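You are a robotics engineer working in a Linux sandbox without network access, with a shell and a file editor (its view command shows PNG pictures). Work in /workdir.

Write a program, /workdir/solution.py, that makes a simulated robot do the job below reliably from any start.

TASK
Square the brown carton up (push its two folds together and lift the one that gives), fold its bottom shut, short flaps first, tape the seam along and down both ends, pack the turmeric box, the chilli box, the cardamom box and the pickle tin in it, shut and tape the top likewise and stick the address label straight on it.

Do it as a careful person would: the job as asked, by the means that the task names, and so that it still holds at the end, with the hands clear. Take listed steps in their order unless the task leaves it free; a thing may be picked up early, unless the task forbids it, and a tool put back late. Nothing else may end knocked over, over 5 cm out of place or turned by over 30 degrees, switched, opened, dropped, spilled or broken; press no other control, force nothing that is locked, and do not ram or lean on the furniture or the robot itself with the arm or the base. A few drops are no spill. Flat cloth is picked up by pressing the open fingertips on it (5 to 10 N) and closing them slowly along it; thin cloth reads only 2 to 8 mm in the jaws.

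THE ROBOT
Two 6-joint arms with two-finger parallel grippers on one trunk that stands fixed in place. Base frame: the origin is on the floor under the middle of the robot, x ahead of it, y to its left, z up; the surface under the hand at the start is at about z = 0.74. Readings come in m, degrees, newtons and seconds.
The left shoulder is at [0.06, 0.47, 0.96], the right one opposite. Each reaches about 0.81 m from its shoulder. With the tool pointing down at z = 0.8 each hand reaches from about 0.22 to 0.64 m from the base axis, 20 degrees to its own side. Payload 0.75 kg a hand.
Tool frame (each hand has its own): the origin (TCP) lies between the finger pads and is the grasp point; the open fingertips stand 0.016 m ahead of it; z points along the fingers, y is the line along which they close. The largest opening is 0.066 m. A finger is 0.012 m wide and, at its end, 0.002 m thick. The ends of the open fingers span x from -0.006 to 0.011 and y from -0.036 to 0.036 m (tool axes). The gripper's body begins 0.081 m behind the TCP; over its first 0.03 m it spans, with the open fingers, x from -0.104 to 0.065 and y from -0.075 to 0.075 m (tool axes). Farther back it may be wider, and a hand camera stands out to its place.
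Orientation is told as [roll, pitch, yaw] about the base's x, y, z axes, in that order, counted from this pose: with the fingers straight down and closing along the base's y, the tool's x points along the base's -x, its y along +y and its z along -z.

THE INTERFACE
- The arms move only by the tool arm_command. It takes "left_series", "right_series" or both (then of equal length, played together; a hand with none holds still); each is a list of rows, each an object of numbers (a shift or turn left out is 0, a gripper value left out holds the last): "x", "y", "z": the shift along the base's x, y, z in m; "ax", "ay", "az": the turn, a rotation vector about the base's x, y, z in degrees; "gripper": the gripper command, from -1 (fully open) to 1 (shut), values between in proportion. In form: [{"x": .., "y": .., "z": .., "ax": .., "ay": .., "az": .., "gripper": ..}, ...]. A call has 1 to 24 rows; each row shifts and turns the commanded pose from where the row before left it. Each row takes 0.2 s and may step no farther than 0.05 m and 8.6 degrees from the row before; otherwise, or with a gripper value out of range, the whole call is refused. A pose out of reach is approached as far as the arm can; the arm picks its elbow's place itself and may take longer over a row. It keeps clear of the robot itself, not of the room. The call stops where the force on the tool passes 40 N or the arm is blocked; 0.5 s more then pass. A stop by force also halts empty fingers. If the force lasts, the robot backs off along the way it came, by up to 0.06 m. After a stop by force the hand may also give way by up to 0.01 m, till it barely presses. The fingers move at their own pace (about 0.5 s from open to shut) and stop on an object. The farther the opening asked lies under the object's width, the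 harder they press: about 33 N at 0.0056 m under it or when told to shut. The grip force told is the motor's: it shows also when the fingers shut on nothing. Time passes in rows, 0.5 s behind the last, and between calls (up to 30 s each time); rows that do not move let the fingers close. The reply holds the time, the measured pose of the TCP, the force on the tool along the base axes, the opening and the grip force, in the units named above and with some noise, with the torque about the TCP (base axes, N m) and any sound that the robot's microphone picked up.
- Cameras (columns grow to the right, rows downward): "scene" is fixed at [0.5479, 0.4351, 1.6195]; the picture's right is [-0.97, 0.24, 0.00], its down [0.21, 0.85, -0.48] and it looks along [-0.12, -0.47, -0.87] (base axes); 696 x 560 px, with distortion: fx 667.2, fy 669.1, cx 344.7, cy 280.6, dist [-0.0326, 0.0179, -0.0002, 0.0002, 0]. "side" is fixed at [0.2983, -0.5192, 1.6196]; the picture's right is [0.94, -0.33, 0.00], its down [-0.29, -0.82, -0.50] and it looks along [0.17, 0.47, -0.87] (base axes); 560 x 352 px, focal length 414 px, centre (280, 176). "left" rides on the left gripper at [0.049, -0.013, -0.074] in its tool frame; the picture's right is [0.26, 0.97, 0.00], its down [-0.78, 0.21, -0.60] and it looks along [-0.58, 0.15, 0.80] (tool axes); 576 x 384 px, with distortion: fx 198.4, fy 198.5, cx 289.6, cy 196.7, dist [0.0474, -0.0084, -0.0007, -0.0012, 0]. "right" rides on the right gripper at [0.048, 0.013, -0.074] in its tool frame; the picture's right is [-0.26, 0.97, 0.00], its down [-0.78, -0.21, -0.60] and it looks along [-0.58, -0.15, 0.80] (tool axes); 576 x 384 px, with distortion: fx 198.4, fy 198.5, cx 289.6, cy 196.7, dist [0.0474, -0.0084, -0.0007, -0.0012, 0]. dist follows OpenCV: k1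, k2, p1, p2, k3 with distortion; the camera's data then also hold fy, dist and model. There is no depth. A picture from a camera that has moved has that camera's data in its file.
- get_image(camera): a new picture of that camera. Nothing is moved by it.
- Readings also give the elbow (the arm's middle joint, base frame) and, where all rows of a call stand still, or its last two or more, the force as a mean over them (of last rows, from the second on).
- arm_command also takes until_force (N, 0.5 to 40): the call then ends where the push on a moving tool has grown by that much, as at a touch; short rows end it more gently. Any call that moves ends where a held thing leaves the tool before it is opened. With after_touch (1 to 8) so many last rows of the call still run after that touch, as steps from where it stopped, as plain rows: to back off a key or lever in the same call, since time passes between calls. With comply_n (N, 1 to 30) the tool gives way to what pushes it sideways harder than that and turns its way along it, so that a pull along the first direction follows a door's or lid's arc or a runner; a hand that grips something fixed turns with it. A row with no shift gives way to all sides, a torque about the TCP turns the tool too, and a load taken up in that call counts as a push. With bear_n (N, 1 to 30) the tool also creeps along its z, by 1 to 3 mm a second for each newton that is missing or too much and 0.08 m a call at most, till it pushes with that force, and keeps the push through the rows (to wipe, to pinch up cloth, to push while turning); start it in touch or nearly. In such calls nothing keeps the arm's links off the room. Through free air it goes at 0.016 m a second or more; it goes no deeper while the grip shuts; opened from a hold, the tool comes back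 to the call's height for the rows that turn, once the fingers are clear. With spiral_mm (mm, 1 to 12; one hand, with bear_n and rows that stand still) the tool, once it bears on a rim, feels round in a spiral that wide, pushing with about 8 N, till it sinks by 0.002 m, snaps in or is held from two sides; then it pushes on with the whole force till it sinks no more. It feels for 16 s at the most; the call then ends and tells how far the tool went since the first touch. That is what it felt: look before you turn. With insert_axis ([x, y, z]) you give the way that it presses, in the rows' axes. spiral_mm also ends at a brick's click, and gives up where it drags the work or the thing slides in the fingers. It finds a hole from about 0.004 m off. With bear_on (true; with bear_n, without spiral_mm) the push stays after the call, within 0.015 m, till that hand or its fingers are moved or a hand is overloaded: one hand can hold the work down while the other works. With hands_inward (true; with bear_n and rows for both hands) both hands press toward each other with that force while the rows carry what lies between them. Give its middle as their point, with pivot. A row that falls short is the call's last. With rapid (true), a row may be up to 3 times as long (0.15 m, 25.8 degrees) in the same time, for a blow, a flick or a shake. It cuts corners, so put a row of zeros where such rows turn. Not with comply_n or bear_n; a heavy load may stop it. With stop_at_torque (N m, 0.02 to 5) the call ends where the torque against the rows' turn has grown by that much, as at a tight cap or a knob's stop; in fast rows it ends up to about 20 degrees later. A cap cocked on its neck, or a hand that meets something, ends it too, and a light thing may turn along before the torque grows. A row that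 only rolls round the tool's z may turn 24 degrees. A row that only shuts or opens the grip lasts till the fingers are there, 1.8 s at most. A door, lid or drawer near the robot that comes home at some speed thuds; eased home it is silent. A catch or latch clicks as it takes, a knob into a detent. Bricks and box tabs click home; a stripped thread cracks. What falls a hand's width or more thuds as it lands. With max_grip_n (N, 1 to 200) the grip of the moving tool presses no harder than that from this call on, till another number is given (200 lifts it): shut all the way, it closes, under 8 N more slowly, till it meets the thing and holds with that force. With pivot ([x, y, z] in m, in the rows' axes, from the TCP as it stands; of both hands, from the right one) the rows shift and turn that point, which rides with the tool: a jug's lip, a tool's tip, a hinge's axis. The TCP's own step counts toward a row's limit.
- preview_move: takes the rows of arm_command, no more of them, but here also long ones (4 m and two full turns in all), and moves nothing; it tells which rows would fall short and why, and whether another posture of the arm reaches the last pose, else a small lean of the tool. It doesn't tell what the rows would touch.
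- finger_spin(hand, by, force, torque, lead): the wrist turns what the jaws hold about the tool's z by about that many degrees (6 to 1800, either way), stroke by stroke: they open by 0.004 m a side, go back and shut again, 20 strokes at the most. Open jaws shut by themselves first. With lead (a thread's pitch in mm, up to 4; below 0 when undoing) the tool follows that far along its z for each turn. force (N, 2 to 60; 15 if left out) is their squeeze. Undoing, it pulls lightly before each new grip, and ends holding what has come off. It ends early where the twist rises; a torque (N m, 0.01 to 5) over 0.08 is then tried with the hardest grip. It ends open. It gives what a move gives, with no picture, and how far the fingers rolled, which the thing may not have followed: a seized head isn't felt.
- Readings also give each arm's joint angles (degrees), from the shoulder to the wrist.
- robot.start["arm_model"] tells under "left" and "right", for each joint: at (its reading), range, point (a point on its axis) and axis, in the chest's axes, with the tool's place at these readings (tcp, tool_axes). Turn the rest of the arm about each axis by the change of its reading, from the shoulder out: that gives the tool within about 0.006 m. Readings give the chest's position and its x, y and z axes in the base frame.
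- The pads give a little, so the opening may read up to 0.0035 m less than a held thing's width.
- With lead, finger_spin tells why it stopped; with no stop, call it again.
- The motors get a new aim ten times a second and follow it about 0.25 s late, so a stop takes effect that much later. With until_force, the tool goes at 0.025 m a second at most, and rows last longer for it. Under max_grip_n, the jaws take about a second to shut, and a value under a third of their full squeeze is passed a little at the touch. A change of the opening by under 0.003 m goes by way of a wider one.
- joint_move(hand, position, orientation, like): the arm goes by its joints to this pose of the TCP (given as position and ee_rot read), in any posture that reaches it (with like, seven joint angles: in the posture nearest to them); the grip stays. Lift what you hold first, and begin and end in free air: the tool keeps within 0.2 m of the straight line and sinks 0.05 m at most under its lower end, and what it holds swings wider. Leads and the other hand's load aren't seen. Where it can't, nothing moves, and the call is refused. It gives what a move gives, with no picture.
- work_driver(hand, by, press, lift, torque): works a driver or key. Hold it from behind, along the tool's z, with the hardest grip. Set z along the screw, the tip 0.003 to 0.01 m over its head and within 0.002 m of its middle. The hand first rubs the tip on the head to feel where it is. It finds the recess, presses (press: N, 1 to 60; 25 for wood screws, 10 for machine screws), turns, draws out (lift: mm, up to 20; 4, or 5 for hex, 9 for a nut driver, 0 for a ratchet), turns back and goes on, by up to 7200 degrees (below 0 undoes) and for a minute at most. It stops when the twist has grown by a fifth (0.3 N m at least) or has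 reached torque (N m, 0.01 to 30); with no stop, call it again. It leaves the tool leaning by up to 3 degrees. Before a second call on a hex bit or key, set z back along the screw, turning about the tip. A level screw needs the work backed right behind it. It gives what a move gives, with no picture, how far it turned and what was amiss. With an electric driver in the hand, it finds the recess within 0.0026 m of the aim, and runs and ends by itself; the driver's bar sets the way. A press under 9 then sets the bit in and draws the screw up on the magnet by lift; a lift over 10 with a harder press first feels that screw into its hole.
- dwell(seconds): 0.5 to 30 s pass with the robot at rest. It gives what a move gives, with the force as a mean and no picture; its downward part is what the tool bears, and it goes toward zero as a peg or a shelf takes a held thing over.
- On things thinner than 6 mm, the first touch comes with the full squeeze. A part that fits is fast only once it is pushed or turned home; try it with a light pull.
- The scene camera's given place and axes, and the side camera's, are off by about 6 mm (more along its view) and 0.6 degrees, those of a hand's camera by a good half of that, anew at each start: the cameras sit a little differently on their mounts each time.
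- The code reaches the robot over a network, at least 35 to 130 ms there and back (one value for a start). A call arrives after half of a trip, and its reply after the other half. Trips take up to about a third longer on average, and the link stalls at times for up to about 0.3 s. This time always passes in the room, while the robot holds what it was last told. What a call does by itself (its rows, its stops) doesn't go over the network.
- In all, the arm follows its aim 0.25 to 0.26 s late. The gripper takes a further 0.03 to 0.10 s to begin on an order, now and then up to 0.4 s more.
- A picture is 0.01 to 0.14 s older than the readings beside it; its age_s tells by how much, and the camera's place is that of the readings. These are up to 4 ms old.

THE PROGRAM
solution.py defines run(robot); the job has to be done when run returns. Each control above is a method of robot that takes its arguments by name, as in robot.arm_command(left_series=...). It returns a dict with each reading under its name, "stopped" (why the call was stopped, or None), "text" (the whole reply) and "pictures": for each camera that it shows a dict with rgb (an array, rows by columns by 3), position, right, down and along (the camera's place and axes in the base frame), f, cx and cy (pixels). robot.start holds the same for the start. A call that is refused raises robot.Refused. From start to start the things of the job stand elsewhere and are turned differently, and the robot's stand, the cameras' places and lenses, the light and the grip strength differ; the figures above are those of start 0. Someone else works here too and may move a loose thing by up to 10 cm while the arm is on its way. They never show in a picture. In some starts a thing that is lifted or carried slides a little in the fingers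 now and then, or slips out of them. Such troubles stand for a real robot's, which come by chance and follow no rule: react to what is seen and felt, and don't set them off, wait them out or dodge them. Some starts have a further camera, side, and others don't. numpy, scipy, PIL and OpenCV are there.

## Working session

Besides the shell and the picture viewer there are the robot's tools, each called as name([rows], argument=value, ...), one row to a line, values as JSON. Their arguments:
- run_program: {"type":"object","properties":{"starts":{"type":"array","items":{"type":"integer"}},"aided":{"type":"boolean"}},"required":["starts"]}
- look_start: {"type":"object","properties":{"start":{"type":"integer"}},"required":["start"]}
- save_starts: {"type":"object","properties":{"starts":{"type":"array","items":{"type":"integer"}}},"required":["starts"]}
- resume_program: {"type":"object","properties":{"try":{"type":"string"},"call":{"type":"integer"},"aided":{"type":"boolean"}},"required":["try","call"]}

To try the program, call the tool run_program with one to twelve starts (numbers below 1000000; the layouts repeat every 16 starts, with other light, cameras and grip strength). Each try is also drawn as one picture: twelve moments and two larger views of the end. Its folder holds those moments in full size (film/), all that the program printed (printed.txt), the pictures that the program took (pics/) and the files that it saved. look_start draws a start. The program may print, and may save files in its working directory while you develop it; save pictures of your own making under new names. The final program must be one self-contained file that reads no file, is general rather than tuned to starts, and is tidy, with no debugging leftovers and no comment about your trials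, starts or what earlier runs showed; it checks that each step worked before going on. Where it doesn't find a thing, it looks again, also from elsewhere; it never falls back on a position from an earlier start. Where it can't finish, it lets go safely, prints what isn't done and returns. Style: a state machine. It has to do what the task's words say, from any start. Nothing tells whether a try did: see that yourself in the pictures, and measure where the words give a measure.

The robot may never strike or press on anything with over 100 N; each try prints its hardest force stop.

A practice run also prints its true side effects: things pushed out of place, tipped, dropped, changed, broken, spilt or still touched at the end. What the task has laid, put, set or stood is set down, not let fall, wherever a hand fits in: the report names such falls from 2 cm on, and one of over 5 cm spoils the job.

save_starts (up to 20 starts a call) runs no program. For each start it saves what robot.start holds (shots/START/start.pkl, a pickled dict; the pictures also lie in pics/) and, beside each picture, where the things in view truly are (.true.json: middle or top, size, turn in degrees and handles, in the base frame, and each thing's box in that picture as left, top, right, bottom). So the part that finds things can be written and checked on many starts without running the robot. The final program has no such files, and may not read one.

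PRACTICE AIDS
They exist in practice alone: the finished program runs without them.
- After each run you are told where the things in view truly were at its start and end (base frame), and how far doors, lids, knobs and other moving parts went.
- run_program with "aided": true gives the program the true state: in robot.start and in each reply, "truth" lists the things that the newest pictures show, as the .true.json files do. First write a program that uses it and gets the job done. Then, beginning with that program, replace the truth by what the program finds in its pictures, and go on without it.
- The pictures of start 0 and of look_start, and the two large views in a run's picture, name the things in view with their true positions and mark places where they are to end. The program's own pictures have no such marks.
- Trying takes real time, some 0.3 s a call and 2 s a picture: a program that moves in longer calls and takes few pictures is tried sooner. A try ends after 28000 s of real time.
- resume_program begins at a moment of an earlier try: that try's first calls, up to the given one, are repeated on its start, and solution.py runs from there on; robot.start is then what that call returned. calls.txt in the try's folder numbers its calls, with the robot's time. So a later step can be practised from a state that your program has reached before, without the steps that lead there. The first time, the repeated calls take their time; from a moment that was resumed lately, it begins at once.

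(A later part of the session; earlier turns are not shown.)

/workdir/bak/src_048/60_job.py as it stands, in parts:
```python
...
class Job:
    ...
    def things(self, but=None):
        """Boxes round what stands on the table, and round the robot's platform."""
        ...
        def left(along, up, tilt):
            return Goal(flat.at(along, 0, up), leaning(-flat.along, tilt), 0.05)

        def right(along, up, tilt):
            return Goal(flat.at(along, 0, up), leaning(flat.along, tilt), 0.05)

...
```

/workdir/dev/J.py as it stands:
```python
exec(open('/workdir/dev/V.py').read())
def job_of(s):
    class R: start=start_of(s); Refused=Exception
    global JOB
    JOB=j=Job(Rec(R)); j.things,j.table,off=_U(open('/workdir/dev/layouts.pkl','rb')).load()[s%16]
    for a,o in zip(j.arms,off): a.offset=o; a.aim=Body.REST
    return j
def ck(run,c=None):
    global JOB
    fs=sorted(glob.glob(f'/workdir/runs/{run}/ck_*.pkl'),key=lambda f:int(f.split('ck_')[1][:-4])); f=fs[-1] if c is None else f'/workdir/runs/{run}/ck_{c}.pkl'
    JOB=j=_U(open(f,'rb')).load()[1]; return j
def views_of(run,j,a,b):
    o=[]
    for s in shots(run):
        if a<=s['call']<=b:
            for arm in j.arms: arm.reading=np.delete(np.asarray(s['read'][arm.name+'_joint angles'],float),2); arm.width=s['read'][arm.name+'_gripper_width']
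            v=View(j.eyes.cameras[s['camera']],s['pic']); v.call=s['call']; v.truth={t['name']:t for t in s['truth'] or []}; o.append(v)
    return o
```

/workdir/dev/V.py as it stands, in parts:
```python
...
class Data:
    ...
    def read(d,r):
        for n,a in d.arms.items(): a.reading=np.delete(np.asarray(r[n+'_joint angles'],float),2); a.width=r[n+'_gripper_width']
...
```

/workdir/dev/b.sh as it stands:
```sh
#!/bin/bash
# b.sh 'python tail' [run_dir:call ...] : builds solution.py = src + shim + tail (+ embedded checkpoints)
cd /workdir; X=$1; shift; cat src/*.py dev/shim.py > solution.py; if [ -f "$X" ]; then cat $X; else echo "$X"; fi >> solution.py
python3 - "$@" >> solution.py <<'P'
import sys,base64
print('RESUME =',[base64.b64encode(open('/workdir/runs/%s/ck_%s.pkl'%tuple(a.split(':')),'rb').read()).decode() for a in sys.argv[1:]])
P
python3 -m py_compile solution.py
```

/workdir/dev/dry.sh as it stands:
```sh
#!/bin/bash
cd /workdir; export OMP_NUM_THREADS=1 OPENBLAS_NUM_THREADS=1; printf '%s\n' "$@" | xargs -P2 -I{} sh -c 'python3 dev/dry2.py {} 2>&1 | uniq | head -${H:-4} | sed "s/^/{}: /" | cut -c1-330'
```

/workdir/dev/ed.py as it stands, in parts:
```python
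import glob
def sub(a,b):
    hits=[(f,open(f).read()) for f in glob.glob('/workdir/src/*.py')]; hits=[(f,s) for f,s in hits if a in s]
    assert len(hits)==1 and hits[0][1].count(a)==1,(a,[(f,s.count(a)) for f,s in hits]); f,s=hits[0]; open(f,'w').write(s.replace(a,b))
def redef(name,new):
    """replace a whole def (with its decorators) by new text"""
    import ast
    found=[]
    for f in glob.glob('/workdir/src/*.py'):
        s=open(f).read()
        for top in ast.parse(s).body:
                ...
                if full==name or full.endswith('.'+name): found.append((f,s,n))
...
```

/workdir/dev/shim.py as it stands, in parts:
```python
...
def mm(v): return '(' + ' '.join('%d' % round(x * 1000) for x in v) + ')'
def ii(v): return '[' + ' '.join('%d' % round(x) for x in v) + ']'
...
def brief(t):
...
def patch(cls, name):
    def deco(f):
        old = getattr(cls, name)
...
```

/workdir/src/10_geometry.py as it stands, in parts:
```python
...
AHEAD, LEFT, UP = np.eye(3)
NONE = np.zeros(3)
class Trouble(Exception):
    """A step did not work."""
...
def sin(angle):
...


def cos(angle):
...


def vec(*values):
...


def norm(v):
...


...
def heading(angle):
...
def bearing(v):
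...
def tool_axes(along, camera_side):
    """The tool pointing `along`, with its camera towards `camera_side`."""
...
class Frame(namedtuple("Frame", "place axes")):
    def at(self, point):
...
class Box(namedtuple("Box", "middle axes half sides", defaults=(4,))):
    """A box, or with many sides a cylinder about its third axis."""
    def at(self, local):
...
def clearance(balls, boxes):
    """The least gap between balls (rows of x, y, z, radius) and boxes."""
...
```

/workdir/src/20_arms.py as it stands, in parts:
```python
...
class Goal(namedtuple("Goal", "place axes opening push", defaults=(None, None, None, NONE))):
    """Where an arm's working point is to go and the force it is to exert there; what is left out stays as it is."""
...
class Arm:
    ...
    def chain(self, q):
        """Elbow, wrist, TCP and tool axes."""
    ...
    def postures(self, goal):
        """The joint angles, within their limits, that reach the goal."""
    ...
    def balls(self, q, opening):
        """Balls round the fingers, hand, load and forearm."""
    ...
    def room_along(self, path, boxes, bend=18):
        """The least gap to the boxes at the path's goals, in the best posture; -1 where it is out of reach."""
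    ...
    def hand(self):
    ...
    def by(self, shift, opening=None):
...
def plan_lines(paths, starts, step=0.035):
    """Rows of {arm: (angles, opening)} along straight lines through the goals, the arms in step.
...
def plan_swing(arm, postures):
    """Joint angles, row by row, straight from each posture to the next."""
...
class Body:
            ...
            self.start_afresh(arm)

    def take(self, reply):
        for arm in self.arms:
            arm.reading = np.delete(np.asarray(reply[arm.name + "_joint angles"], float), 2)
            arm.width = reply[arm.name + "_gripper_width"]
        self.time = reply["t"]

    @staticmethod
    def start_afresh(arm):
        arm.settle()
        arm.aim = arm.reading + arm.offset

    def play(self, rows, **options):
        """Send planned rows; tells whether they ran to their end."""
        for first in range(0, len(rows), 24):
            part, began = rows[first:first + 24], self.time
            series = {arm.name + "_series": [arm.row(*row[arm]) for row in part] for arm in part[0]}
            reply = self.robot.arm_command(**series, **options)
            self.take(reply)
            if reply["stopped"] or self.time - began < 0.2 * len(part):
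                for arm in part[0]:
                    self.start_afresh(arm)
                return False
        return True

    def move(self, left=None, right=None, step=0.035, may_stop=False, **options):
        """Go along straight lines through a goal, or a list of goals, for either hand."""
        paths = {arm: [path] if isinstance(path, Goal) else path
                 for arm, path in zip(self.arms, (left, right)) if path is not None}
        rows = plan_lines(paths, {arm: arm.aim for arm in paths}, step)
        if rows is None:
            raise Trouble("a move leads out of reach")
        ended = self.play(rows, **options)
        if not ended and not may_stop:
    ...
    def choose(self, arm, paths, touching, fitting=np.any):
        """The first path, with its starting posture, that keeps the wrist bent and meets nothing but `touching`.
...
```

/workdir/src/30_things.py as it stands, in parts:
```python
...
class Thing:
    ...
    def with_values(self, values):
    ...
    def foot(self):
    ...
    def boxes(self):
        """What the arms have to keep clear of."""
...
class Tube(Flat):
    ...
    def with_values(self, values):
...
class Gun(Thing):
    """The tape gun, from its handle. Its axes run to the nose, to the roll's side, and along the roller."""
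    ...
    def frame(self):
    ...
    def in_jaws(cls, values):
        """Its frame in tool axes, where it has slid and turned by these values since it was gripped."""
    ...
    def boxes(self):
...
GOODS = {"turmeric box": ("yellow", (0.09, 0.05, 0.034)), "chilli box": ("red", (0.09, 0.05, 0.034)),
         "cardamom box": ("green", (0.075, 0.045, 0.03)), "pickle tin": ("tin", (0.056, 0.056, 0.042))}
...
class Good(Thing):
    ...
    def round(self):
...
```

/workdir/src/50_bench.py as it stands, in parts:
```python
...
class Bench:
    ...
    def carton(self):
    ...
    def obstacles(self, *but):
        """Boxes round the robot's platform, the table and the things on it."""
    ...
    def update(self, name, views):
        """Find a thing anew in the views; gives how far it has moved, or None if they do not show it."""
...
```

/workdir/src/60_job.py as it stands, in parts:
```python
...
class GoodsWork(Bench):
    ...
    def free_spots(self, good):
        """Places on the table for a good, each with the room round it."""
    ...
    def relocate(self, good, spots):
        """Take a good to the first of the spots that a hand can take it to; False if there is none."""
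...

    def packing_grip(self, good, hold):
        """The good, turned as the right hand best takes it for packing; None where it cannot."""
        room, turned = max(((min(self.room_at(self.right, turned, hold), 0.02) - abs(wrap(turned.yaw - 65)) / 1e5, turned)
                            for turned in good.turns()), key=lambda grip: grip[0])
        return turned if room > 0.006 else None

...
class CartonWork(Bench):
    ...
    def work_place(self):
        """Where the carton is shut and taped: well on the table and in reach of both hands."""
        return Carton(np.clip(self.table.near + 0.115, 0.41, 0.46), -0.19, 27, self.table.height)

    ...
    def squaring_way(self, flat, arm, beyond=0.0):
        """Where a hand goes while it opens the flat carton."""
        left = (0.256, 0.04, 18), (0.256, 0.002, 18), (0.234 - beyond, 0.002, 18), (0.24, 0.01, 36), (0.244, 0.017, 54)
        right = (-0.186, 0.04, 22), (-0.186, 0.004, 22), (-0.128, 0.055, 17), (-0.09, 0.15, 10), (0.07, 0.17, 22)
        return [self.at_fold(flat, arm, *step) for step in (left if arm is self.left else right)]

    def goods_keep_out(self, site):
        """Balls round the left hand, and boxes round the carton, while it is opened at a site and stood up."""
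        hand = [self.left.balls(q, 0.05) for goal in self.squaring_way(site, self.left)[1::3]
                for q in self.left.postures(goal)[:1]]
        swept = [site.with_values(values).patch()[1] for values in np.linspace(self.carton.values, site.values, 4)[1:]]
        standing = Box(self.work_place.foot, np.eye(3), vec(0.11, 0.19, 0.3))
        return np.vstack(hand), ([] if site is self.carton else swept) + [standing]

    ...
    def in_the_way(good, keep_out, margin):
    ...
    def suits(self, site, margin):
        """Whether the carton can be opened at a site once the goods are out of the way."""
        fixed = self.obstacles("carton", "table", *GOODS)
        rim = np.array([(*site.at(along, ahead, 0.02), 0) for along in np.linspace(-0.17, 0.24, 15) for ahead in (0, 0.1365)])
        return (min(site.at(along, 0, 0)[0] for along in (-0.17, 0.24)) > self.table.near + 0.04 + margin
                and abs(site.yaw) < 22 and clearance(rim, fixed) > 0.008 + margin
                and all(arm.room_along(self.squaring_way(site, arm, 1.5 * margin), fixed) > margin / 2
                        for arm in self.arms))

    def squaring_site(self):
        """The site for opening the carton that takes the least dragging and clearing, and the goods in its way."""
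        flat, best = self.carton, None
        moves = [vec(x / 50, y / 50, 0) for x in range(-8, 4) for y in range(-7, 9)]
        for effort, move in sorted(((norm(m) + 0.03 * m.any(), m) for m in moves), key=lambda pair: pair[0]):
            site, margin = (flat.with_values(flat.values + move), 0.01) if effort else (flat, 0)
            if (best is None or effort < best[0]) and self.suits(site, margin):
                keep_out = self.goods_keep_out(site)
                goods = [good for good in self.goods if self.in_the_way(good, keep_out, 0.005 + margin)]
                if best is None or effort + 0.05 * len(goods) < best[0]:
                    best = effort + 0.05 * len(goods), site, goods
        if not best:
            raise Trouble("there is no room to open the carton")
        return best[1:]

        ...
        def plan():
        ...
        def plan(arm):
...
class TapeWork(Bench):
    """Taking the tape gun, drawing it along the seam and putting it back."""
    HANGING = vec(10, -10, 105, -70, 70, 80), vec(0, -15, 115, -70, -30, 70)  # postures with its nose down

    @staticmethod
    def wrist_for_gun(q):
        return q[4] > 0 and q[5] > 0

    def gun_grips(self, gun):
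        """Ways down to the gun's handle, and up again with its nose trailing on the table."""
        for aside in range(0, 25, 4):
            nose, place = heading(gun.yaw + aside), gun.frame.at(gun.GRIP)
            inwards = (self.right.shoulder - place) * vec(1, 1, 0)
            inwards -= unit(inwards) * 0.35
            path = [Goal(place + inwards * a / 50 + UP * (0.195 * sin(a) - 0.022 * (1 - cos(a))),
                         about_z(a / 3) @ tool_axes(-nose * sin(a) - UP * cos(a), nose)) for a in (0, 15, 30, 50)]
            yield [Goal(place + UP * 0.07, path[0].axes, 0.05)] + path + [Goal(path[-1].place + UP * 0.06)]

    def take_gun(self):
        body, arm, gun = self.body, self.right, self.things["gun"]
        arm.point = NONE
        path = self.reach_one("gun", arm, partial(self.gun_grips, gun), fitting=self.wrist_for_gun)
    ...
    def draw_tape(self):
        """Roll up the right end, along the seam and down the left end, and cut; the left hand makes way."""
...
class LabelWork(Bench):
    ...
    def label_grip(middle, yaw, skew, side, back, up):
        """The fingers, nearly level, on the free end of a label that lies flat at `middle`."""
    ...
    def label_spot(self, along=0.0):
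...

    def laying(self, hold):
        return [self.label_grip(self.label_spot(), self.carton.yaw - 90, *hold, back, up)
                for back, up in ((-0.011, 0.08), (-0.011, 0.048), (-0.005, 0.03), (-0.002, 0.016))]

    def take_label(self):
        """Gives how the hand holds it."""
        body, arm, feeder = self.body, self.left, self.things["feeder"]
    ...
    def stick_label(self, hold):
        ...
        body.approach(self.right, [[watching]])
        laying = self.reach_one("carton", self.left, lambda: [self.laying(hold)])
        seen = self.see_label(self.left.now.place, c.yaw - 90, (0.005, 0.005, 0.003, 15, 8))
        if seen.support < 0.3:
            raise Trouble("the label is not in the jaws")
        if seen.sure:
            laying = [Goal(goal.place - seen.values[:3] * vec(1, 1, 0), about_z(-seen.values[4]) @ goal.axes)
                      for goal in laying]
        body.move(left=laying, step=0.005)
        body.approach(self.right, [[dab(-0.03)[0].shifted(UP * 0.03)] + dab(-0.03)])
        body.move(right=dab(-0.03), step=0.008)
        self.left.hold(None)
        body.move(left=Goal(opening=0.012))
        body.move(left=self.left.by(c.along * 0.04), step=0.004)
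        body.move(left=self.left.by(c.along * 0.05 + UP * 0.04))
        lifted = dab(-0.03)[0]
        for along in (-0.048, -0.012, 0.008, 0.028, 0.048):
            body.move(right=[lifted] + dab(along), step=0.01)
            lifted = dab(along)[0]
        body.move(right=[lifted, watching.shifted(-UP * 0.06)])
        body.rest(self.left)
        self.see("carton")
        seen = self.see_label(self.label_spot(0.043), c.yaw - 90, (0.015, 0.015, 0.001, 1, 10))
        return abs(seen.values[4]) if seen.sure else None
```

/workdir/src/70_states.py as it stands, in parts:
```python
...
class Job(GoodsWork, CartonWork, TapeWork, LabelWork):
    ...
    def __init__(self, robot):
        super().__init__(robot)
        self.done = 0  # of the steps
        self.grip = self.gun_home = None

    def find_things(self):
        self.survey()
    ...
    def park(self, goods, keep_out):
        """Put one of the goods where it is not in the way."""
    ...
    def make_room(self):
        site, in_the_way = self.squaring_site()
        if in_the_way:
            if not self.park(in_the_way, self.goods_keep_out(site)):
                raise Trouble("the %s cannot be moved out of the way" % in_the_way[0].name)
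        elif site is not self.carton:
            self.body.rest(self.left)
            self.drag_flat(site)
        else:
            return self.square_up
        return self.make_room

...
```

```bash
cd /workdir && cat > /tmp/a.py <<'E'
exec(open('/workdir/dev/J.py').read())
def grips(j,gun,pre=5,fy=72,rad=.36,pw=1.6):
    for aside in range(0,25,4):
        yaw,place=gun.yaw+aside,gun.frame.at(gun.GRIP)
        end=vec(max(.39,j.table.near+.04),min(place[1],-.55),place[2])
        last=bearing(end-j.right.shoulder)+fy
        path=[]
        for a in (0,12,24,36,48,60,72):
            nose=heading(yaw+(last-yaw)*(a/72)**pw)
            path.append(Goal(place+(end-place)*min(a/48,1)+UP*(.198*sin(a)-.02*(1-cos(a))),tool_axes(-nose*sin(a+pre)-UP*cos(a+pre),nose)))
        yield [Goal(place+UP*.07,path[0].axes,.05)]+path+[Goal(path[-1].place+UP*.06)]
for s in range(16):
    j=job_of(s); a=j.right; a.point=NONE; gun=j.things['gun']; j.things['carton']=replace(j.work_place,flaps=np.full(4,88.))
    r=j.body.choose(a,grips(j,gun),'gun',j.wrist_for_gun)
    if not r: print(s,brief(gun),'NONE'); continue
    path,q=r; Q=np.array([r[a][0] for r in plan_lines({a:path},{a:q})])
    nose=[g.place+g.axes@vec(.198,.03,0) for g in path[1:-1]]
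    print(s,brief(gun),'near',mm([j.table.near]),'q5max %d q6max %d'%((Q-a.offset)[:,4].max(),(Q-a.offset)[:,5].max()),ii(Q[-1]),'room %.3f'%min(clearance(a.balls(p,.02),j.obstacles('gun','table')) for p in Q),*[mm(n[:2]) for n in nose[::2]])
    if s==0:
        for H in ((0,-15,112,-80,30,80),(0,-15,112,-78,-30,78)):
            print([int(np.degrees(np.arccos(-a.chain(p)[3][2,2]))) for p in plan_swing(a,[Q[-1],vec(*H)])],[int(np.degrees(np.arcsin(a.chain(p)[3][2,1]))) for p in plan_swing(a,[Q[-1],vec(*H)])])
E
python3 /tmp/a.py
```

```text
0 Gun (371 -539) yaw 10.0 near (256) q5max 118 q6max 166 [11 27 96 -53 116 136] room 0.069 (617 -526) (578 -514) (505 -506) (439 -528)
[73, 69, 66, 64, 63, 62, 62, 62, 64, 65, 68, 70, 73, 76, 78] [0, 0, 0, 0, 1, 2, 3, 4, 4, 4, 3, 2, 0, -1, -4]
[72, 68, 64, 61, 59, 57, 56, 55, 55, 56, 58, 60, 62, 65, 67, 70, 73, 76, 79, 82, 85, 87, 89] [0, 0, 1, 3, 4, 6, 8, 11, 13, 15, 17, 18, 19, 20, 20, 20, 19, 17, 15, 12, 9, 5, 1]
1 Gun (510 -619) yaw 9.4 near (300) q5max 118 q6max 159 [1 29 91 -54 117 134] room 0.140 (757 -608) (648 -591) (508 -577) (442 -597)
2 Gun (417 -639) yaw 10.5 near (300) q5max 117 q6max 153 [-2 31 89 -55 117 133] room 0.160 (664 -624) (602 -609) (509 -598) (442 -619)
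3 Gun (419 -519) yaw 20.6 near (248) q5max 115 q6max 159 [11 26 96 -53 116 136] room 0.069 (659 -460) (595 -474) (500 -496) (439 -528)
4 Gun (528 -657) yaw 28.3 near (348) q5max 117 q6max 144 [-3 31 88 -55 117 133] room 0.148 (758 -567) (644 -570) (503 -586) (443 -624)
5 Gun (414 -641) yaw 9.7 near (300) q5max 116 q6max 156 [-3 31 88 -55 117 133] room 0.163 (661 -630) (600 -615) (509 -603) (443 -622)
6 Gun (394 -499) yaw 10.2 near (296) q5max 117 q6max 166 [11 27 96 -53 116 136] room 0.069 (640 -485) (589 -494) (505 -505) (439 -528)
7 Gun (479 -646) yaw -2.7 near (304) q5max 119 q6max 158 [-5 32 86 -56 117 132] room 0.176 (722 -688) (634 -663) (512 -633) (443 -640)
8 Gun (490 -645) yaw -1.6 near (244) q5max 116 q6max 162 [-5 31 87 -56 117 132] room 0.175 (734 -682) (639 -657) (512 -629) (443 -637)
9 Gun (427 -698) yaw 17.3 near (252) q5max 120 q6max 140 [-11 35 81 -57 118 129] room 0.210 (670 -654) (604 -650) (509 -653) (443 -679)
10 Gun (414 -624) yaw 20.5 near (248) q5max 116 q6max 150 [1 29 91 -54 117 134] room 0.138 (654 -566) (594 -560) (504 -562) (442 -593)
11 Gun (362 -537) yaw 10.4 near (244) q5max 115 q6max 165 [11 26 96 -53 116 136] room 0.069 (609 -523) (573 -512) (504 -505) (439 -528)
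12 Gun (358 -692) yaw 10.3 near (240) q5max 116 q6max 147 [-11 35 81 -57 118 130] room 0.142 (604 -678) (572 -667) (511 -659) (443 -678)
13 Gun (480 -602) yaw 25.7 near (304) q5max 117 q6max 147 [6 28 94 -53 116 135] room 0.104 (714 -523) (621 -520) (500 -528) (441 -564)
14 Gun (381 -697) yaw 26.8 near (252) q5max 118 q6max 139 [-10 34 82 -57 118 130] room 0.168 (613 -614) (573 -618) (506 -634) (443 -670)
15 Gun (416 -537) yaw 4.1 near (296) q5max 115 q6max 167 [11 26 96 -53 116 136] room 0.069 (664 -536) (602 -521) (505 -507) (439 -528)
```

```bash
cd /workdir && cat >> /tmp/a.py <<'E'
print()
for Q in (vec(11,27,96,-53,116,136),vec(-11,35,81,-57,118,129)):
    W=[Q,vec(0,-5,102,-88,105,97),vec(0,-15,112,-78,-30,78)]
    P=plan_swing(a,W)
    print([int(np.degrees(np.arccos(-a.chain(p)[3][2,2]))) for p in P],[int(np.degrees(np.arcsin(a.chain(p)[3][2,1]))) for p in P], mm(a.chain(W[1])[2]))
# taping feasibility against droop
for upright in (False,True):
  for X in (.41,.46):
    o=[]
    for droop in (-12,-8,-4,0,4,8,12,16,20,25,30):
        j=job_of(0); a=j.right; j.things['carton']=replace(j.work_place,x=X,upright=upright,flaps=np.full(4,88.)); g=j.things.pop('gun')
        j.see_gun_in_hand=lambda:Gun.in_jaws(vec(.004,0,0,0,-droop,0))
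        def ro(name,arm,plan):
            r=j.body.choose(arm,plan(),name)
            if r:
                Q=np.array([x[arm][0] for x in plan_lines({arm:r[0]},{arm:r[1]})]); o.append('%d:%d/%d'%(droop,np.abs(Q[:,4]).min(),np.ptp(Q[:,3])))
            else: o.append('%d:-'%droop)
            raise Halt
        j.reach_one=ro
        try: j.draw_tape()
        except Halt: pass
    print(upright,X,*o)
E
python3 /tmp/a.py | tail -6
```

```text
[77, 77, 79, 80, 83, 86, 89, 88, 87, 85, 84, 83, 82, 81, 80, 80, 80, 80, 80, 81, 82, 83, 84, 86, 87, 89] [0, 0, 0, 0, 0, 0, 0, -1, -2, -2, -2, -2, -2, -2, -2, -1, 0, 0, 0, 1, 1, 2, 2, 2, 2, 1] (339 -663 1227)
[77, 78, 80, 83, 86, 89, 88, 87, 85, 84, 83, 82, 81, 80, 80, 80, 80, 80, 81, 82, 83, 84, 86, 87, 89] [0, 0, 0, 0, 0, 0, -1, -2, -2, -2, -2, -2, -2, -2, -1, 0, 0, 0, 1, 1, 2, 2, 2, 2, 1] (339 -663 1227)
False 0.41 -12:48/86 -8:41/96 -4:34/107 0:27/121 4:20/138 8:13/158 12:7/180 16:- 20:6/182 25:14/158 30:22/138
False 0.46 -12:47/83 -8:41/94 -4:34/106 0:27/121 4:20/139 8:13/160 12:7/182 16:- 20:6/180 25:14/156 30:22/136
True 0.41 -12:64/77 -8:59/85 -4:53/93 0:46/102 4:40/112 8:32/123 12:25/138 16:18/156 20:11/176 25:2/204 30:5/175
True 0.46 -12:59/72 -8:56/80 -4:51/89 0:44/99 4:38/110 8:31/124 12:24/140 16:17/159 20:10/180 25:- 30:6/170
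```

```bash
cd /workdir && cat > /tmp/e.py <<'E'
exec(open('/workdir/dev/ed.py').read())
sub('''    HANGING = vec(10, -10, 105, -70, 70, 80), vec(0, -15, 115, -70, -30, 70)  # postures with its nose down''',
    '''    # Postures with its nose down; held any flatter, its weight turns it in the jaws.
    HANGING = vec(0, -5, 102, -88, 105, 97), vec(0, -15, 112, -78, -30, 78)''')
redef('gun_grips','''
    def gun_grips(self, gun):
        """Ways down to the gun's handle, and up again with its nose trailing on the table till it hangs."""
        first = gun.frame.at(gun.GRIP)
        last = vec(0.39, min(first[1], -0.55), first[2])
        for aside in range(0, 25, 4):
            yaw, path = gun.yaw + aside, []
            for a in range(0, 73, 12):
                nose = heading(yaw + (bearing(last - self.right.shoulder) + 73 - yaw) * (a / 72) ** 1.5)
                path.append(Goal(first + (last - first) * min(a / 48, 1) + UP * (0.197 * sin(a) - 0.02 * (1 - cos(a))),
                                 tool_axes(-nose * sin(a + 4) - UP * cos(a + 4), nose)))
            yield [Goal(first + UP * 0.07, path[0].axes, 0.05)] + path + [Goal(path[-1].place + UP * 0.06)]
''')
E
python3 /tmp/e.py; cat dev/dry2.py dev/mock.py; H=3 dev/dry.sh $(seq 0 15)
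```

```text
"""dry run of solution.py on a kinematic fake: dry2.py START [START...] or run:call"""
import sys,os,pickle,numpy as np,json,glob,types,traceback,time
arg=sys.argv[1]; D='/tmp/dry/'+arg.replace(':','_'); os.makedirs(D,exist_ok=True); os.chdir(D)
M=types.ModuleType('solution'); sys.modules['solution']=M; M.DRY=True; exec(compile(open('/workdir/solution.py').read(),'/workdir/solution.py','exec'),M.__dict__)
ST=int(arg.split(':')[0].split('start')[-1])
class Fake:
    class Refused(Exception): pass
    def __init__(s):
        s.start=pickle.load(open('/workdir/shots/%d/start.pkl'%(ST%32),'rb'))
        if ':' in arg:
            r,c=arg.split(':'); s.start.update(M._U(open(f'/workdir/runs/{r}/ck_{c}.pkl','rb')).load()[2])
        s.L=dict(s.start); s.A={h:M.Arm(h) for h in ('left','right')}; s.q={h:np.delete(s.start[h+'_joint angles'],2) for h in s.A}
        for a in s.A.values(): a.point=np.zeros(3); a.LOW=a.LOW-4; a.HIGH=a.HIGH+4
        s.c={h:s.A[h].pose(s.q[h]) for h in s.A}
    def arm_command(s,**k):
        names=[f.name for f in traceback.extract_stack()]
        for h,a in s.A.items():
            for r in k.get(h+'_series',[]):
                s.c[h]=M.Goal(s.c[h].place+[r.get(x,0) for x in 'xyz'],M.turn([r.get('a'+x,0) for x in 'xyz'])@s.c[h].axes)
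                P=a.postures(s.c[h])
                if not P: M.log('  !! fake: out of reach',h,M.ii(s.q[h]))
                c=min(P or [s.q[h]],key=lambda q:abs(q-s.q[h]).sum()); s.q[h]=np.clip(s.q[h],c-a.FRICTION,c+a.FRICTION)
                if 'gripper' in r:
                    w=round((1-r['gripper'])*.033,4)
                    if w==0:
                        f=sys._getframe()
                        while f and f.f_code.co_name!='lift_good': f=f.f_back
                        w=f.f_locals['good'].size[1] if f else .0217 if 'take_gun' in names else .0024 if 'crease_long_flap' in names else .0065 if 'fold_short_flaps' in names else 0
                    s.L[h+'_gripper_width']=w
            s.L[h+'_joint angles']=list(np.insert(s.q[h],2,0))
        s.L['t']=round(s.L['t']+.2*len(k.get('left_series') or k.get('right_series'))+.8,1); s.L['stopped']=None
        return dict(s.L)
    def joint_move(s,hand,like,**k):
        s.q[hand]=np.delete(like,2); s.c[hand]=s.A[hand].pose(s.q[hand]); s.L[hand+'_joint angles']=like; s.L['t']+=2; return dict(s.L)
    def dwell(s,**k): return dict(s.L)
    def get_image(s,**k): s.pics=getattr(s,'pics',0)+1; return {'pictures':s.start.get('pictures')}
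exec(open('/workdir/dev/mock.py').read(),M.__dict__); M.ST=ST
F=Fake(); M.run(F); print(arg,'dry ok, t',F.L['t'],'pics',F.pics,'cpu %.0f'%time.process_time(), dict(M.SEEN))
def _survey(j):
    j.tour(); j.things, j.table, off = _U(open('/workdir/dev/layouts.pkl','rb')).load()[ST % 16]
    if ST >= 16: rng = np.random.default_rng(ST); off = [rng.normal(size=6) * a.OFFSET_SPREAD * .9 for a in j.arms]
    for a, o in zip(j.arms, off): a.offset = o; j.body.start_afresh(a)
Bench.survey = _survey
def _search(e, thing, views, others=()):
    e.last = ''; e.seen = replace(thing); return e.seen, Fit(thing.values, np.zeros(3), 1, 100)
Eyes.search = _search
fit = lambda build, start, *a, **k: Fit(np.array(start, float) + (vec(0,0,0,0,-8,0) if len(start) == 6 else 0), np.zeros(3), 1, 100)
View.deeper_brown = lambda v, p, o: np.ones(len(p))
Arm.strain = lambda a, q: np.zeros(6)
0: halted
0: 0 dry ok, t 374.6 pics 92 cpu 4 {'find_things': 1, 'make_room': 3, 'square_up': 1, 'stand': 1, 'place_carton': 1, 'shut': 1, 'tape': 1, 'check_tape': 1, 'turn': 1, 'pack': 1}
1: halted
1: 1 dry ok, t 386.4 pics 95 cpu 4 {'find_things': 1, 'make_room': 4, 'square_up': 1, 'stand': 1, 'place_carton': 1, 'shut': 1, 'tape': 1, 'check_tape': 1, 'turn': 1, 'pack': 1}
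2: halted
2: 2 dry ok, t 392.0 pics 95 cpu 4 {'find_things': 1, 'make_room': 4, 'square_up': 1, 'stand': 1, 'place_carton': 1, 'shut': 1, 'tape': 1, 'check_tape': 1, 'turn': 1, 'pack': 1}
3: halted
3: 3 dry ok, t 403.2 pics 95 cpu 5 {'find_things': 1, 'make_room': 4, 'square_up': 1, 'stand': 1, 'place_carton': 1, 'shut': 1, 'tape': 1, 'check_tape': 1, 'turn': 1, 'pack': 1}
4: Trouble in stand: the right arm has no way to the carton.
4: halted
4: 4 dry ok, t 181.6 pics 47 cpu 3 {'find_things': 1, 'make_room': 5, 'square_up': 1, 'stand': 1, 'recover': 1}
5: halted
5: 5 dry ok, t 375.0 pics 92 cpu 3 {'find_things': 1, 'make_room': 3, 'square_up': 1, 'stand': 1, 'place_carton': 1, 'shut': 1, 'tape': 1, 'check_tape': 1, 'turn': 1, 'pack': 1}
7: Trouble in make_room: the pickle tin cannot be moved out of the way.
7: halted
7: 7 dry ok, t 83.8 pics 25 cpu 2 {'find_things': 1, 'make_room': 2, 'recover': 1}
6: halted
6: 6 dry ok, t 376.2 pics 92 cpu 4 {'find_things': 1, 'make_room': 3, 'square_up': 1, 'stand': 1, 'place_carton': 1, 'shut': 1, 'tape': 1, 'check_tape': 1, 'turn': 1, 'pack': 1}
8: halted
8: 8 dry ok, t 392.6 pics 95 cpu 4 {'find_things': 1, 'make_room': 4, 'square_up': 1, 'stand': 1, 'place_carton': 1, 'shut': 1, 'tape': 1, 'check_tape': 1, 'turn': 1, 'pack': 1}
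9: halted
9: 9 dry ok, t 391.2 pics 95 cpu 4 {'find_things': 1, 'make_room': 4, 'square_up': 1, 'stand': 1, 'place_carton': 1, 'shut': 1, 'tape': 1, 'check_tape': 1, 'turn': 1, 'pack': 1}
11: halted
11: 11 dry ok, t 354.0 pics 89 cpu 3 {'find_things': 1, 'make_room': 2, 'square_up': 1, 'stand': 1, 'place_carton': 1, 'shut': 1, 'tape': 1, 'check_tape': 1, 'turn': 1, 'pack': 1}
10: halted
10: 10 dry ok, t 387.2 pics 95 cpu 4 {'find_things': 1, 'make_room': 4, 'square_up': 1, 'stand': 1, 'place_carton': 1, 'shut': 1, 'tape': 1, 'check_tape': 1, 'turn': 1, 'pack': 1}
13: halted
13: 13 dry ok, t 355.4 pics 84 cpu 3 {'find_things': 1, 'make_room': 2, 'square_up': 1, 'stand': 1, 'place_carton': 1, 'shut': 1, 'tape': 1, 'check_tape': 1, 'turn': 1, 'pack': 1}
14: Trouble in make_room: there is no room to open the carton.
14: halted
14: 14 dry ok, t 66.0 pics 22 cpu 1 {'find_things': 1, 'make_room': 1, 'recover': 1}
12: halted
12: 12 dry ok, t 408.4 pics 98 cpu 5 {'find_things': 1, 'make_room': 5, 'square_up': 1, 'stand': 1, 'place_carton': 1, 'shut': 1, 'tape': 1, 'check_tape': 1, 'turn': 1, 'pack': 1}
15: halted
15: 15 dry ok, t 374.0 pics 92 cpu 3 {'find_things': 1, 'make_room': 3, 'square_up': 1, 'stand': 1, 'place_carton': 1, 'shut': 1, 'tape': 1, 'check_tape': 1, 'turn': 1, 'pack': 1}
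```

```bash
cd /workdir && sed -i 's/vec(0,0,0,0,-8,0)/vec(0,0,0,0,2,0)/' dev/mock.py && dev/b.sh "STOP = lambda j,n,k: n in ('recover',)" && H=3 dev/dry.sh $(seq 0 15) | grep -v "dry ok\|halted" | sort -n; cat > /tmp/a.py <<'E'
exec(open('/workdir/dev/J.py').read())
for s in range(16):
    j=job_of(s); print(s,'table',mm(j.table[1:]),*['%s%s%d'%(n[:3],mm(t.foot[:2]),t.yaw) for n,t in j.things.items()])
E
python3 /tmp/a.py
```

```text
0: The job is done.
1: The job is done.
2: The job is done.
3: The job is done.
4: Trouble in stand: the right arm has no way to the carton.
5: The job is done.
6: The job is done.
7: Trouble in make_room: the pickle tin cannot be moved out of the way.
8: The job is done.
9: The job is done.
10: The job is done.
11: Trouble in label: a move leads out of reach.
12: The job is done.
13: The job is done.
14: Trouble in make_room: there is no room to open the carton.
15: The job is done.
0 table (256 432) car(455 -205)0 fee(577 163)0 gun(371 -539)10 tur(324 108)89 chi(383 229)37 car(464 100)69 pic(486 260)0
1 table (300 333) car(459 -346)-1 fee(578 44)2 gun(510 -619)9 tur(380 229)-30 chi(388 76)30 car(537 227)149 pic(385 -43)0
2 table (300 329) car(499 -303)0 fee(619 67)0 gun(417 -639)10 tur(353 -5)166 chi(402 150)23 car(504 22)99 pic(514 213)0
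3 table (248 478) car(513 -129)0 fee(546 222)-1 gun(419 -519)20 tur(324 112)148 chi(385 313)89 car(419 181)88 pic(625 346)0
4 table (348 382) car(507 -304)-3 fee(658 149)26 gun(528 -657)28 tur(447 21)173 chi(438 159)25 car(548 29)81 pic(509 294)0
5 table (300 329) car(516 -336)-8 fee(620 62)0 gun(414 -641)9 tur(417 -17)92 chi(363 140)37 car(502 104)17 pic(580 197)0
6 table (296 483) car(475 -194)8 fee(598 292)12 gun(394 -499)10 tur(378 142)131 chi(401 305)102 car(528 137)35 pic(502 311)0
7 table (304 331) car(483 -325)-11 fee(582 165)-17 gun(479 -646)-2 tur(399 243)103 chi(376 132)26 car(403 26)28 pic(561 -14)0
8 table (244 327) car(467 -329)-6 fee(572 24)-10 gun(490 -645)-1 tur(328 49)20 chi(323 175)78 car(463 -13)114 pic(483 162)0
9 table (252 283) car(489 -353)2 fee(584 1)-1 gun(427 -698)17 tur(333 6)98 chi(368 203)130 car(465 -6)124 pic(494 93)0
10 table (248 377) car(412 -285)10 fee(621 107)-22 gun(414 -624)20 tur(323 41)46 chi(363 285)94 car(481 56)121 pic(339 173)0
11 table (244 432) car(442 -201)0 fee(561 169)0 gun(362 -537)10 tur(280 104)94 chi(460 160)55 car(465 301)7 pic(362 320)0
12 table (240 277) car(440 -356)0 fee(562 12)0 gun(358 -692)10 tur(332 -59)-23 chi(372 52)-86 car(468 -71)82 pic(394 165)0
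13 table (304 429) car(467 -250)0 fee(588 140)8 gun(480 -602)25 tur(353 121)4 chi(382 249)22 car(480 50)20 pic(554 301)0
14 table (252 328) car(485 -318)15 fee(624 56)-28 gun(381 -697)26 tur(376 25)-81 chi(347 160)42 car(483 87)-81 pic(525 216)0
15 table (296 431) car(425 -240)11 fee(589 256)-3 gun(416 -537)4 tur(380 76)24 chi(388 242)12 car(559 115)73 pic(493 279)0
```

```bash
cd /workdir && for X in .43 .44 .45; do dev/b.sh "STOP = lambda j,n,k: n in ('recover',)
CartonWork.work_place = property(lambda s: Carton($X,-.19,27,s.table.height))"; echo X $X; H=3 dev/dry.sh 4 20 36 52 | grep -v "dry ok\|halted" | sort -n; done; grep -B6 XX /tmp/dry/11/log.txt | cut -c1-200
```

```text
X .43
4: The job is done.
20: The job is done.
36: The job is done.
52: The job is done.
X .44
4: Trouble in stand: a move leads out of reach.
20: Trouble in stand: a move leads out of reach.
36: Trouble in stand: a move leads out of reach.
52: Trouble in stand: a move leads out of reach.
X .45
4: Trouble in stand: the right arm has no way to the carton.
20: Trouble in stand: the right arm has no way to the carton.
36: Trouble in stand: the right arm has no way to the carton.
52: Trouble in stand: the right arm has no way to the carton.
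  see_label 446 Fit(values=array([0., 0., 0., 0., 0.]), doubt=array([0., 0., 0.]), support=1, count=100) cpu 0.0
   m 447 stick_label:1749 | l (355 -172 862) e(0 0 0) F[0 -1 0] w0.0 q5=23
   a 448 stick_label:1750 r (387 -235 891) e(0 0 0) [27 14 103 18 63 -94] 1.6s
   m 449 stick_label:1751 | r (387 -235 846) e(0 0 0) F[0 1 0] w50.0 q5=55
   m 450 stick_label:1753 | l (355 -172 862) e(0 0 0) F[0 -1 0] w12.0 q5=23
   m 450 stick_label:1754 | l (355 -172 862) e(0 0 0) F[0 -1 0] w12.0 q5=23
  XX Trouble('a move leads out of reach') ['label:1873', 'stick_label:1754', 'move:413']
```

```bash
cd /workdir && cat > /tmp/a.py <<'E'
exec(open('/workdir/dev/J.py').read())
j=job_of(14); flat=j.carton; fixed=j.obstacles("carton","table",*GOODS)
for x in range(-8,4,1):
    row=[]
    for y in range(-6,9,2):
        site=flat.with_values(flat.values+vec(x/50,y/50,0))
        rim=np.array([(*site.at(al,ah,0.02),0) for al in np.linspace(-0.17,0.24,15) for ah in (0,0.1365)])
        row.append('%s%s%4d%4d'%('N' if min(site.at(al,0,0)[0] for al in (-.17,.24))<j.table.near+.05 else ' ','F' if clearance(rim,fixed)<.018 else ' ',*[max(-99,1000*a.room_along(j.squaring_way(site,a,.015),fixed)) for a in j.arms]))
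    print('%3d'%x,'|'.join(row))
for mv in ((0,0),(-.04,0),(0,.06)):
    site=flat.with_values(flat.values+vec(*mv,0))
    print([[ii(q) for q in j.left.postures(g)] for g in j.squaring_way(site,j.left,.015)])
E
python3 /tmp/a.py
```

```text
 -8 NF -99  15|N  -99  14|N  -99  27|N  -99  36|N  -99  55|N  -99  82|N  -99 115|N  -99 127
 -7 NF -99   4|N  -99  -3|N  -99  11|N  -99  22|N  -99  42|N  -99  71|N  -99 106|N  -99 142
 -6 N  -99  -9|N  -99 -10|N  -99  -1|N  -99  14|N  -99  31|N  -99  63|N  -99  99|N  -99 137
 -5  F -99 -22|   -99 -22|   -99  -5|   -99  14|   -99  25|   -99  57|   -99  94|   -99 132
 -4  F -99 -27| F -99 -22|   -99  -5|   -99  14|   -99  22|   -99  52|   -99  89|   -99 127
 -3  F -99 -27| F -99 -22|   -99  -5|   -99  14|   -99  18|   -99  49|   -99  86|   -99 125
 -2  F -99 -27| F -99 -22|   -99  -9|   -99   9|   -99  18|   -99  48|   -99  86|   -99 125
 -1  F -99 -27| F -99 -26|   -99 -16|   -99   5|   -99  20|   -99  51|   -99  88| F -99 127
  0  F -99 -27| F -99 -27|   -99 -15|   -99   6|   -99  27| F -99  57| F -99  93| F  89 130
  1  F -99 -31|   -99 -26|   -99  -9|   -99  10|   -99  24| F -99  58| F -99  96| F  73 134
  2  F -99 -31| F -99 -23|   -99  -4|   -99  10| F -99  21| F -99  53| F -99  91| F  53 129
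  3  F -99 -99| F -99 -26|   -99  -9|   -99  10| F -99  16| F -99  50| F  27  89| F  34 128
[['[56 61 42 7 60 -22]'], ['[56 65 42 7 56 -22]'], [], ['[54 56 64 26 28 -41]', '[54 56 64 -154 -28 139]'], ['[52 53 80 105 19 -120]', '[52 53 80 -75 -19 60]']]
[['[59 55 55 6 53 -19]'], ['[59 58 55 6 49 -19]'], [], ['[58 52 73 27 23 -39]', '[58 52 73 -153 -23 141]'], ['[56 50 88 123 18 -136]', '[56 50 88 -57 -18 44]']]
[['[52 48 67 9 48 -28]'], ['[52 52 67 10 44 -29]'], ['[53 60 51 8 52 -26]'], ['[50 48 81 41 22 -59]', '[50 48 81 -139 -22 121]'], ['[47 47 94 117 25 -137]', '[47 47 94 -63 -25 43]']]
```

```bash
cd /workdir && cat > /tmp/e.py <<'E'
exec(open('/workdir/dev/ed.py').read())
sub('''        left = (0.256, 0.04, 18), (0.256, 0.002, 18), (0.234 - beyond, 0.002, 18), (0.24, 0.01, 36), (0.244, 0.017, 54)
''','''        left = ((0.256, 0.04, 18), (0.256, 0.002, 18), (0.234 - beyond, 0.002, 18), (0.24, 0.01, 36),
                (0.242, 0.014, 45), (0.244, 0.017, 54))
''')
sub("np.clip(self.table.near + 0.115, 0.41, 0.46)","np.clip(self.table.near + 0.115, 0.41, 0.427)")
E
python3 /tmp/e.py; cat dev/S.py; python3 /tmp/a.py | head -12
```

```text
import os,sys,types,glob
os.makedirs('/tmp/dry',exist_ok=True); _c=os.getcwd(); os.chdir('/tmp/dry')
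for _f in sorted(glob.glob('/workdir/src/*.py'))+['/workdir/dev/shim.py']: exec(compile(open(_f).read(),_f,'exec'),globals())
os.chdir(_c)
 -8 NF -99  15|N  -99  14|N  -99  27|N  -99  36|N  -99  55|N  -99  82|N  -99 115|N  -99 127
 -7 NF -99   4|N  -99  -3|N  -99  11|N  -99  22|N  -99  42|N  -99  71|N  -99 106|N  -99 142
 -6 N  -99  -9|N  -99 -10|N  -99  -1|N  -99  14|N  -99  31|N  -99  63|N  -99  99|N  -99 137
 -5  F -99 -22|   -99 -22|   -99  -5|   -99  14|   -99  25|   -99  57|   -99  94|   -99 132
 -4  F -99 -27| F -99 -22|   -99  -5|   -99  14|   -99  22|   -99  52|   -99  89|   -99 127
 -3  F -99 -27| F -99 -22|   -99  -5|   -99  14|   -99  18|   -99  49|   -99  86|   -99 125
 -2  F -99 -27| F -99 -22|   -99  -9|   -99   9|   -99  18|   -99  48|   -99  86|   -99 125
 -1  F -99 -27| F -99 -26|   -99 -16|   -99   5|   -99  20|   102  51|    98  88| F -99 127
  0  F -99 -27| F -99 -27|   -99 -15|   -99   6|   -99  27| F  84  57| F  79  93| F  89 130
  1  F -99 -31|   -99 -26|   -99  -9|   -99  10|   -99  24| F  66  58| F  60  96| F  73 134
  2  F -99 -31| F -99 -23|   -99  -4|   -99  10| F -99  21| F  51  53| F  43  91| F  53 129
  3  F -99 -99| F -99 -26|   -99  -9|   -99  10| F -99  16| F -99  50| F  27  89| F  34 128
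```

```bash
cd /workdir && cat > /tmp/e.py <<'E'
exec(open('/workdir/dev/ed.py').read())
sub("standing = Box(self.work_place.foot, np.eye(3), vec(0.11, 0.19, 0.3))","standing = self.work_place.patch()[1]._replace(half=vec(0.11, 0.19, 0.3))")
sub("self.squaring_way(site, arm, 1.5 * margin), fixed) > margin / 2","self.squaring_way(site, arm, 1.5 * margin), fixed, 12 + 300 * margin) > margin / 2")
sub('''                if best is None or effort + 0.05 * len(goods) < best[0]:
                    best = effort + 0.05 * len(goods), site, goods
''','''                effort += sum(1 if good.name in self.stuck else 0.05 for good in goods)
                if best is None or effort < best[0]:
                    best = effort, site, goods
''')
sub('''            if not self.park(in_the_way, self.goods_keep_out(site)):
                raise Trouble("the %s cannot be moved out of the way" % in_the_way[0].name)
''','''            if not self.park(in_the_way, self.goods_keep_out(site)):
                if in_the_way[0].name in self.stuck:
                    raise Trouble("the %s cannot be moved out of the way" % in_the_way[0].name)
                self.stuck.update(good.name for good in in_the_way)
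''')
sub('''        self.grip = self.gun_home = None
''','''        self.grip = self.gun_home = None
        self.stuck = set()  # goods for which no other place was found
''')
redef('laying','''
    def laying(self, hold):
        """The hand's way down with the label, and away from it."""
        return [self.label_grip(self.label_spot(), self.carton.yaw - 90, *hold, back, up) for back, up in
                ((-0.011, 0.08), (-0.011, 0.048), (-0.005, 0.03), (-0.002, 0.016), (0.038, 0.016), (0.07, 0.056))]
''')
sub("body.move(left=laying, step=0.005)","body.move(left=laying[:-2], step=0.005)")
sub('''        body.move(left=self.left.by(c.along * 0.04), step=0.004)
        body.move(left=self.left.by(c.along * 0.05 + UP * 0.04))
''','''        body.move(left=laying[-2], step=0.004)
        body.move(left=laying[-1])
''')
E
python3 /tmp/e.py; dev/b.sh "STOP = lambda j,n,k: n in ('recover',)" && H=3 dev/dry.sh $(seq 0 47) | grep -v "dry ok\|halted\|is done" | sort -n
```

```text
7: Trouble in make_room: the pickle tin cannot be moved out of the way.
23: Trouble in make_room: the pickle tin cannot be moved out of the way.
39: Trouble in make_room: the pickle tin cannot be moved out of the way.
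```

```bash
cd /workdir && grep -v "^   [ma]" /tmp/dry/7/log.txt | cut -c1-160 | tail -12; cat > /tmp/a.py <<'E'
exec(open('/workdir/dev/J.py').read())
j=job_of(7); flat=j.carton; fixed=j.obstacles("carton","table",*GOODS); tin=j.things['pickle tin']
for x in range(-8,2,1):
    row=[]
    for y in range(-4,6,1):
        site=flat.with_values(flat.values+vec(x/50,y/50,0))
        rim=np.array([(*site.at(al,ah,0.02),0) for al in np.linspace(-0.17,0.24,15) for ah in (0,0.1365)])
        if j.suits(site,.01):
            b,B=j.goods_keep_out(site); row.append('%4d%4d%4d'%(1000*clearance(b,tin.boxes()),1000*clearance(tin.balls(),B[:-1]),1000*clearance(tin.balls(),B[-1:])))
        else: row.append('%s%s  %4d%4d'%('N' if min(site.at(al,0,0)[0] for al in (-.17,.24))<j.table.near+.05 else '.','F' if clearance(rim,fixed)<.018 else '.',*[max(-99,1000*a.room_along(j.squaring_way(site,a,.015),fixed,15)) for a in j.arms]))
    print('%3d'%x,'|'.join(row))
print([ (a.name,[(round(g[0],3),g[2]) for g in j.grips(a,tin)][:3]) for a in j.arms])
E
python3 /tmp/a.py
```

```text
    cardamom box Good (403 26) yaw 28.6 
    pickle tin Good (561 -14) yaw 0.0
== make_room call 38 t 66.0 cpu 0
  squaring_site 38 ('Flat (403 -245) yaw -11.3', ['cardamom box', 'pickle tin']) cpu 0.2
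  see 42 cardamom box moved 0.0 Good (403 26) yaw 28.6  
== make_room call 50 t 83.8 cpu 1
  squaring_site 50 ('Flat (403 -245) yaw -11.3', ['pickle tin']) cpu 0.1
== make_room call 50 t 83.8 cpu 1
  squaring_site 50 ('Flat (403 -245) yaw -11.3', ['pickle tin']) cpu 0.2
  XX Trouble('the pickle tin cannot be moved out of the way') ['make_room:1800']
== recover call 50 t 83.8 cpu 2
== END call 50 t 83.8
 -8 N.   -99  28|N.   -99  28|N.   -99  28|N.   -99  28|N.   -99  28|N.   109  28|N.   105  28|N.   100  28|N.    90  28|N.    79  28
 -7 N.   -99  47|N.   -99  47|N.   -99  47|N.   -99  47|N.   -99  47|N.   -99  47|N.    88  47|N.    84  47|N.    72  47|N.    64  47
 -6 N.   -99  67|N.   -99  67|N.   -99  67|N.   -99  67|N.   -99  67|N.   -99  67|N.   -99  67|N.    70  67|N.    56  67|N.    46  67
 -5 N.   -99  48|N.   -99  53|N.   -99  62|N.   -99  76|N.   -99  86|N.   -99  86|N.   -99  86|N.    54  86|N.    42  86|N.    28  86
 -4 ..   -99  29|..   -99  35|..   -99  48|..   -99  64|..   -99  76|..   -99  87|..   -99 100|..   -99 106|  52 -13  62|  57 -23  62
 -3 ..   -99  12|..   -99  22|..   -99  38|..   -99  52|..   -99  61|..   -99  74|..   -99  89|..   -99 106|..   -99 123|  40 -23  62
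 -2 ..   -99   5|..   -99  17|..   -99  34|..   -99  39|..   -99  50|..   -99  64|..   -99  81|..   -99  99|..   -99 117|..   -99 136
 -1 .F   -99   5|.F   -99  18|..   -99  25|..   -99  30|..   -99  43|..   -99  59|..   -99  77|..   -99  95|..   -99 114|..   -99 133
  0 .F   -99   5|.F   -99  19|..   -99  24|..   -99  30|..   -99  43|..   -99  59|..   -99  77|..   -99  95|..   -99 114|..   -99 133
  1 .F   -99   6|.F   -99  19|.F   -99  24|..   -99  30|..   -99  43|..   -99  60|..   -99  77|..   -99  96|..   -99 115|..   -99 134
[('left', []), ('right', [(0.011, Hold(tilt=38, aside=0, roll=0, behind=0.0)), (0.011, Hold(tilt=38, aside=0, roll=180, behind=0.0)), (0.011, Hold(tilt=38, aside=0, roll=0, behind=0.0))])]
```

```bash
cd /workdir && cat > /tmp/e.py <<'E'
exec(open('/workdir/dev/ed.py').read())
redef('park','')
redef('in_the_way','')
sub('''    def packing_grip(self, good, hold):
''','''    @staticmethod
    def in_the_way(good, keep_out, margin):
        balls, boxes = keep_out
        return min(clearance(balls, good.boxes()), clearance(good.balls(), boxes)) < margin

    def park(self, goods, keep_out):
        """Put one of the goods where it is not in the way, or else nearer to the left hand."""
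        for good in sorted(goods, key=lambda g: -g.y):
            spots = [spot for _, spot in sorted(self.free_spots(good),
                                                key=lambda pair: norm(pair[1].foot - good.foot) / 8 - min(pair[0], 0.035))]
            if self.relocate(good, [spot for spot in spots if not self.in_the_way(spot, keep_out, 0.028)][:120]):
                return True
            reach = min(norm(good.foot - self.left.shoulder) - 0.05, 0.66)
            if self.relocate(good, [spot for spot in spots if norm(spot.foot - self.left.shoulder) < reach][:120]):
                return True
        return False

    def packing_grip(self, good, hold):
''')
E
python3 /tmp/e.py; dev/b.sh "STOP = lambda j,n,k: n in ('recover',)" && H=3 dev/dry.sh 7 23 39 55 | grep -v "halted" | sort -n;  grep -v "^   [ma]" /tmp/dry/7/log.txt | cut -c1-160 | sed -n 10,26p
```

```text
7: 7 dry ok, t 862.6 pics 198 cpu 8 {'find_things': 1, 'make_room': 5, 'square_up': 1, 'stand': 1, 'place_carton': 3, 'shut': 2, 'tape': 2, 'check_tape': 2, 'turn': 1, 'pack': 9, 'label': 1}
7: The job is done.
23: 23 dry ok, t 862.0 pics 198 cpu 8 {'find_things': 1, 'make_room': 5, 'square_up': 1, 'stand': 1, 'place_carton': 3, 'shut': 2, 'tape': 2, 'check_tape': 2, 'turn': 1, 'pack': 9, 'label': 1}
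23: The job is done.
39: 39 dry ok, t 864.4 pics 198 cpu 8 {'find_things': 1, 'make_room': 5, 'square_up': 1, 'stand': 1, 'place_carton': 3, 'shut': 2, 'tape': 2, 'check_tape': 2, 'turn': 1, 'pack': 9, 'label': 1}
39: The job is done.
55: 55 dry ok, t 864.4 pics 198 cpu 8 {'find_things': 1, 'make_room': 5, 'square_up': 1, 'stand': 1, 'place_carton': 3, 'shut': 2, 'tape': 2, 'check_tape': 2, 'turn': 1, 'pack': 9, 'label': 1}
55: The job is done.
== make_room call 38 t 66.0 cpu 0
  squaring_site 38 ('Flat (403 -245) yaw -11.3', ['cardamom box', 'pickle tin']) cpu 0.2
  see 42 cardamom box moved 0.0 Good (403 26) yaw 28.6  
== make_room call 50 t 83.8 cpu 1
  squaring_site 50 ('Flat (403 -245) yaw -11.3', ['pickle tin']) cpu 0.2
  see 55 pickle tin moved 0.0 Good (561 -14) yaw 30.0  
== make_room call 63 t 103.2 cpu 2
  squaring_site 63 ('Flat (403 -245) yaw -11.3', ['pickle tin']) cpu 0.2
  see 68 pickle tin moved 0.0 Good (514 46) yaw 330.0  
== make_room call 76 t 124.8 cpu 2
  squaring_site 76 ('Flat (403 -245) yaw -11.3', []) cpu 0.1
  see 82 carton moved 0.0 Flat (483 -325) yaw -11.3  
  see 88 carton moved 0.0 Flat (403 -245) yaw -11.3  
== make_room call 88 t 141.4 cpu 2
  squaring_site 88 ('Flat (403 -245) yaw -11.3', []) cpu 0.0
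== square_up call 88 t 141.4 cpu 2
  see 94 carton moved 0.0 Flat (403 -245) yaw -11.3  
```

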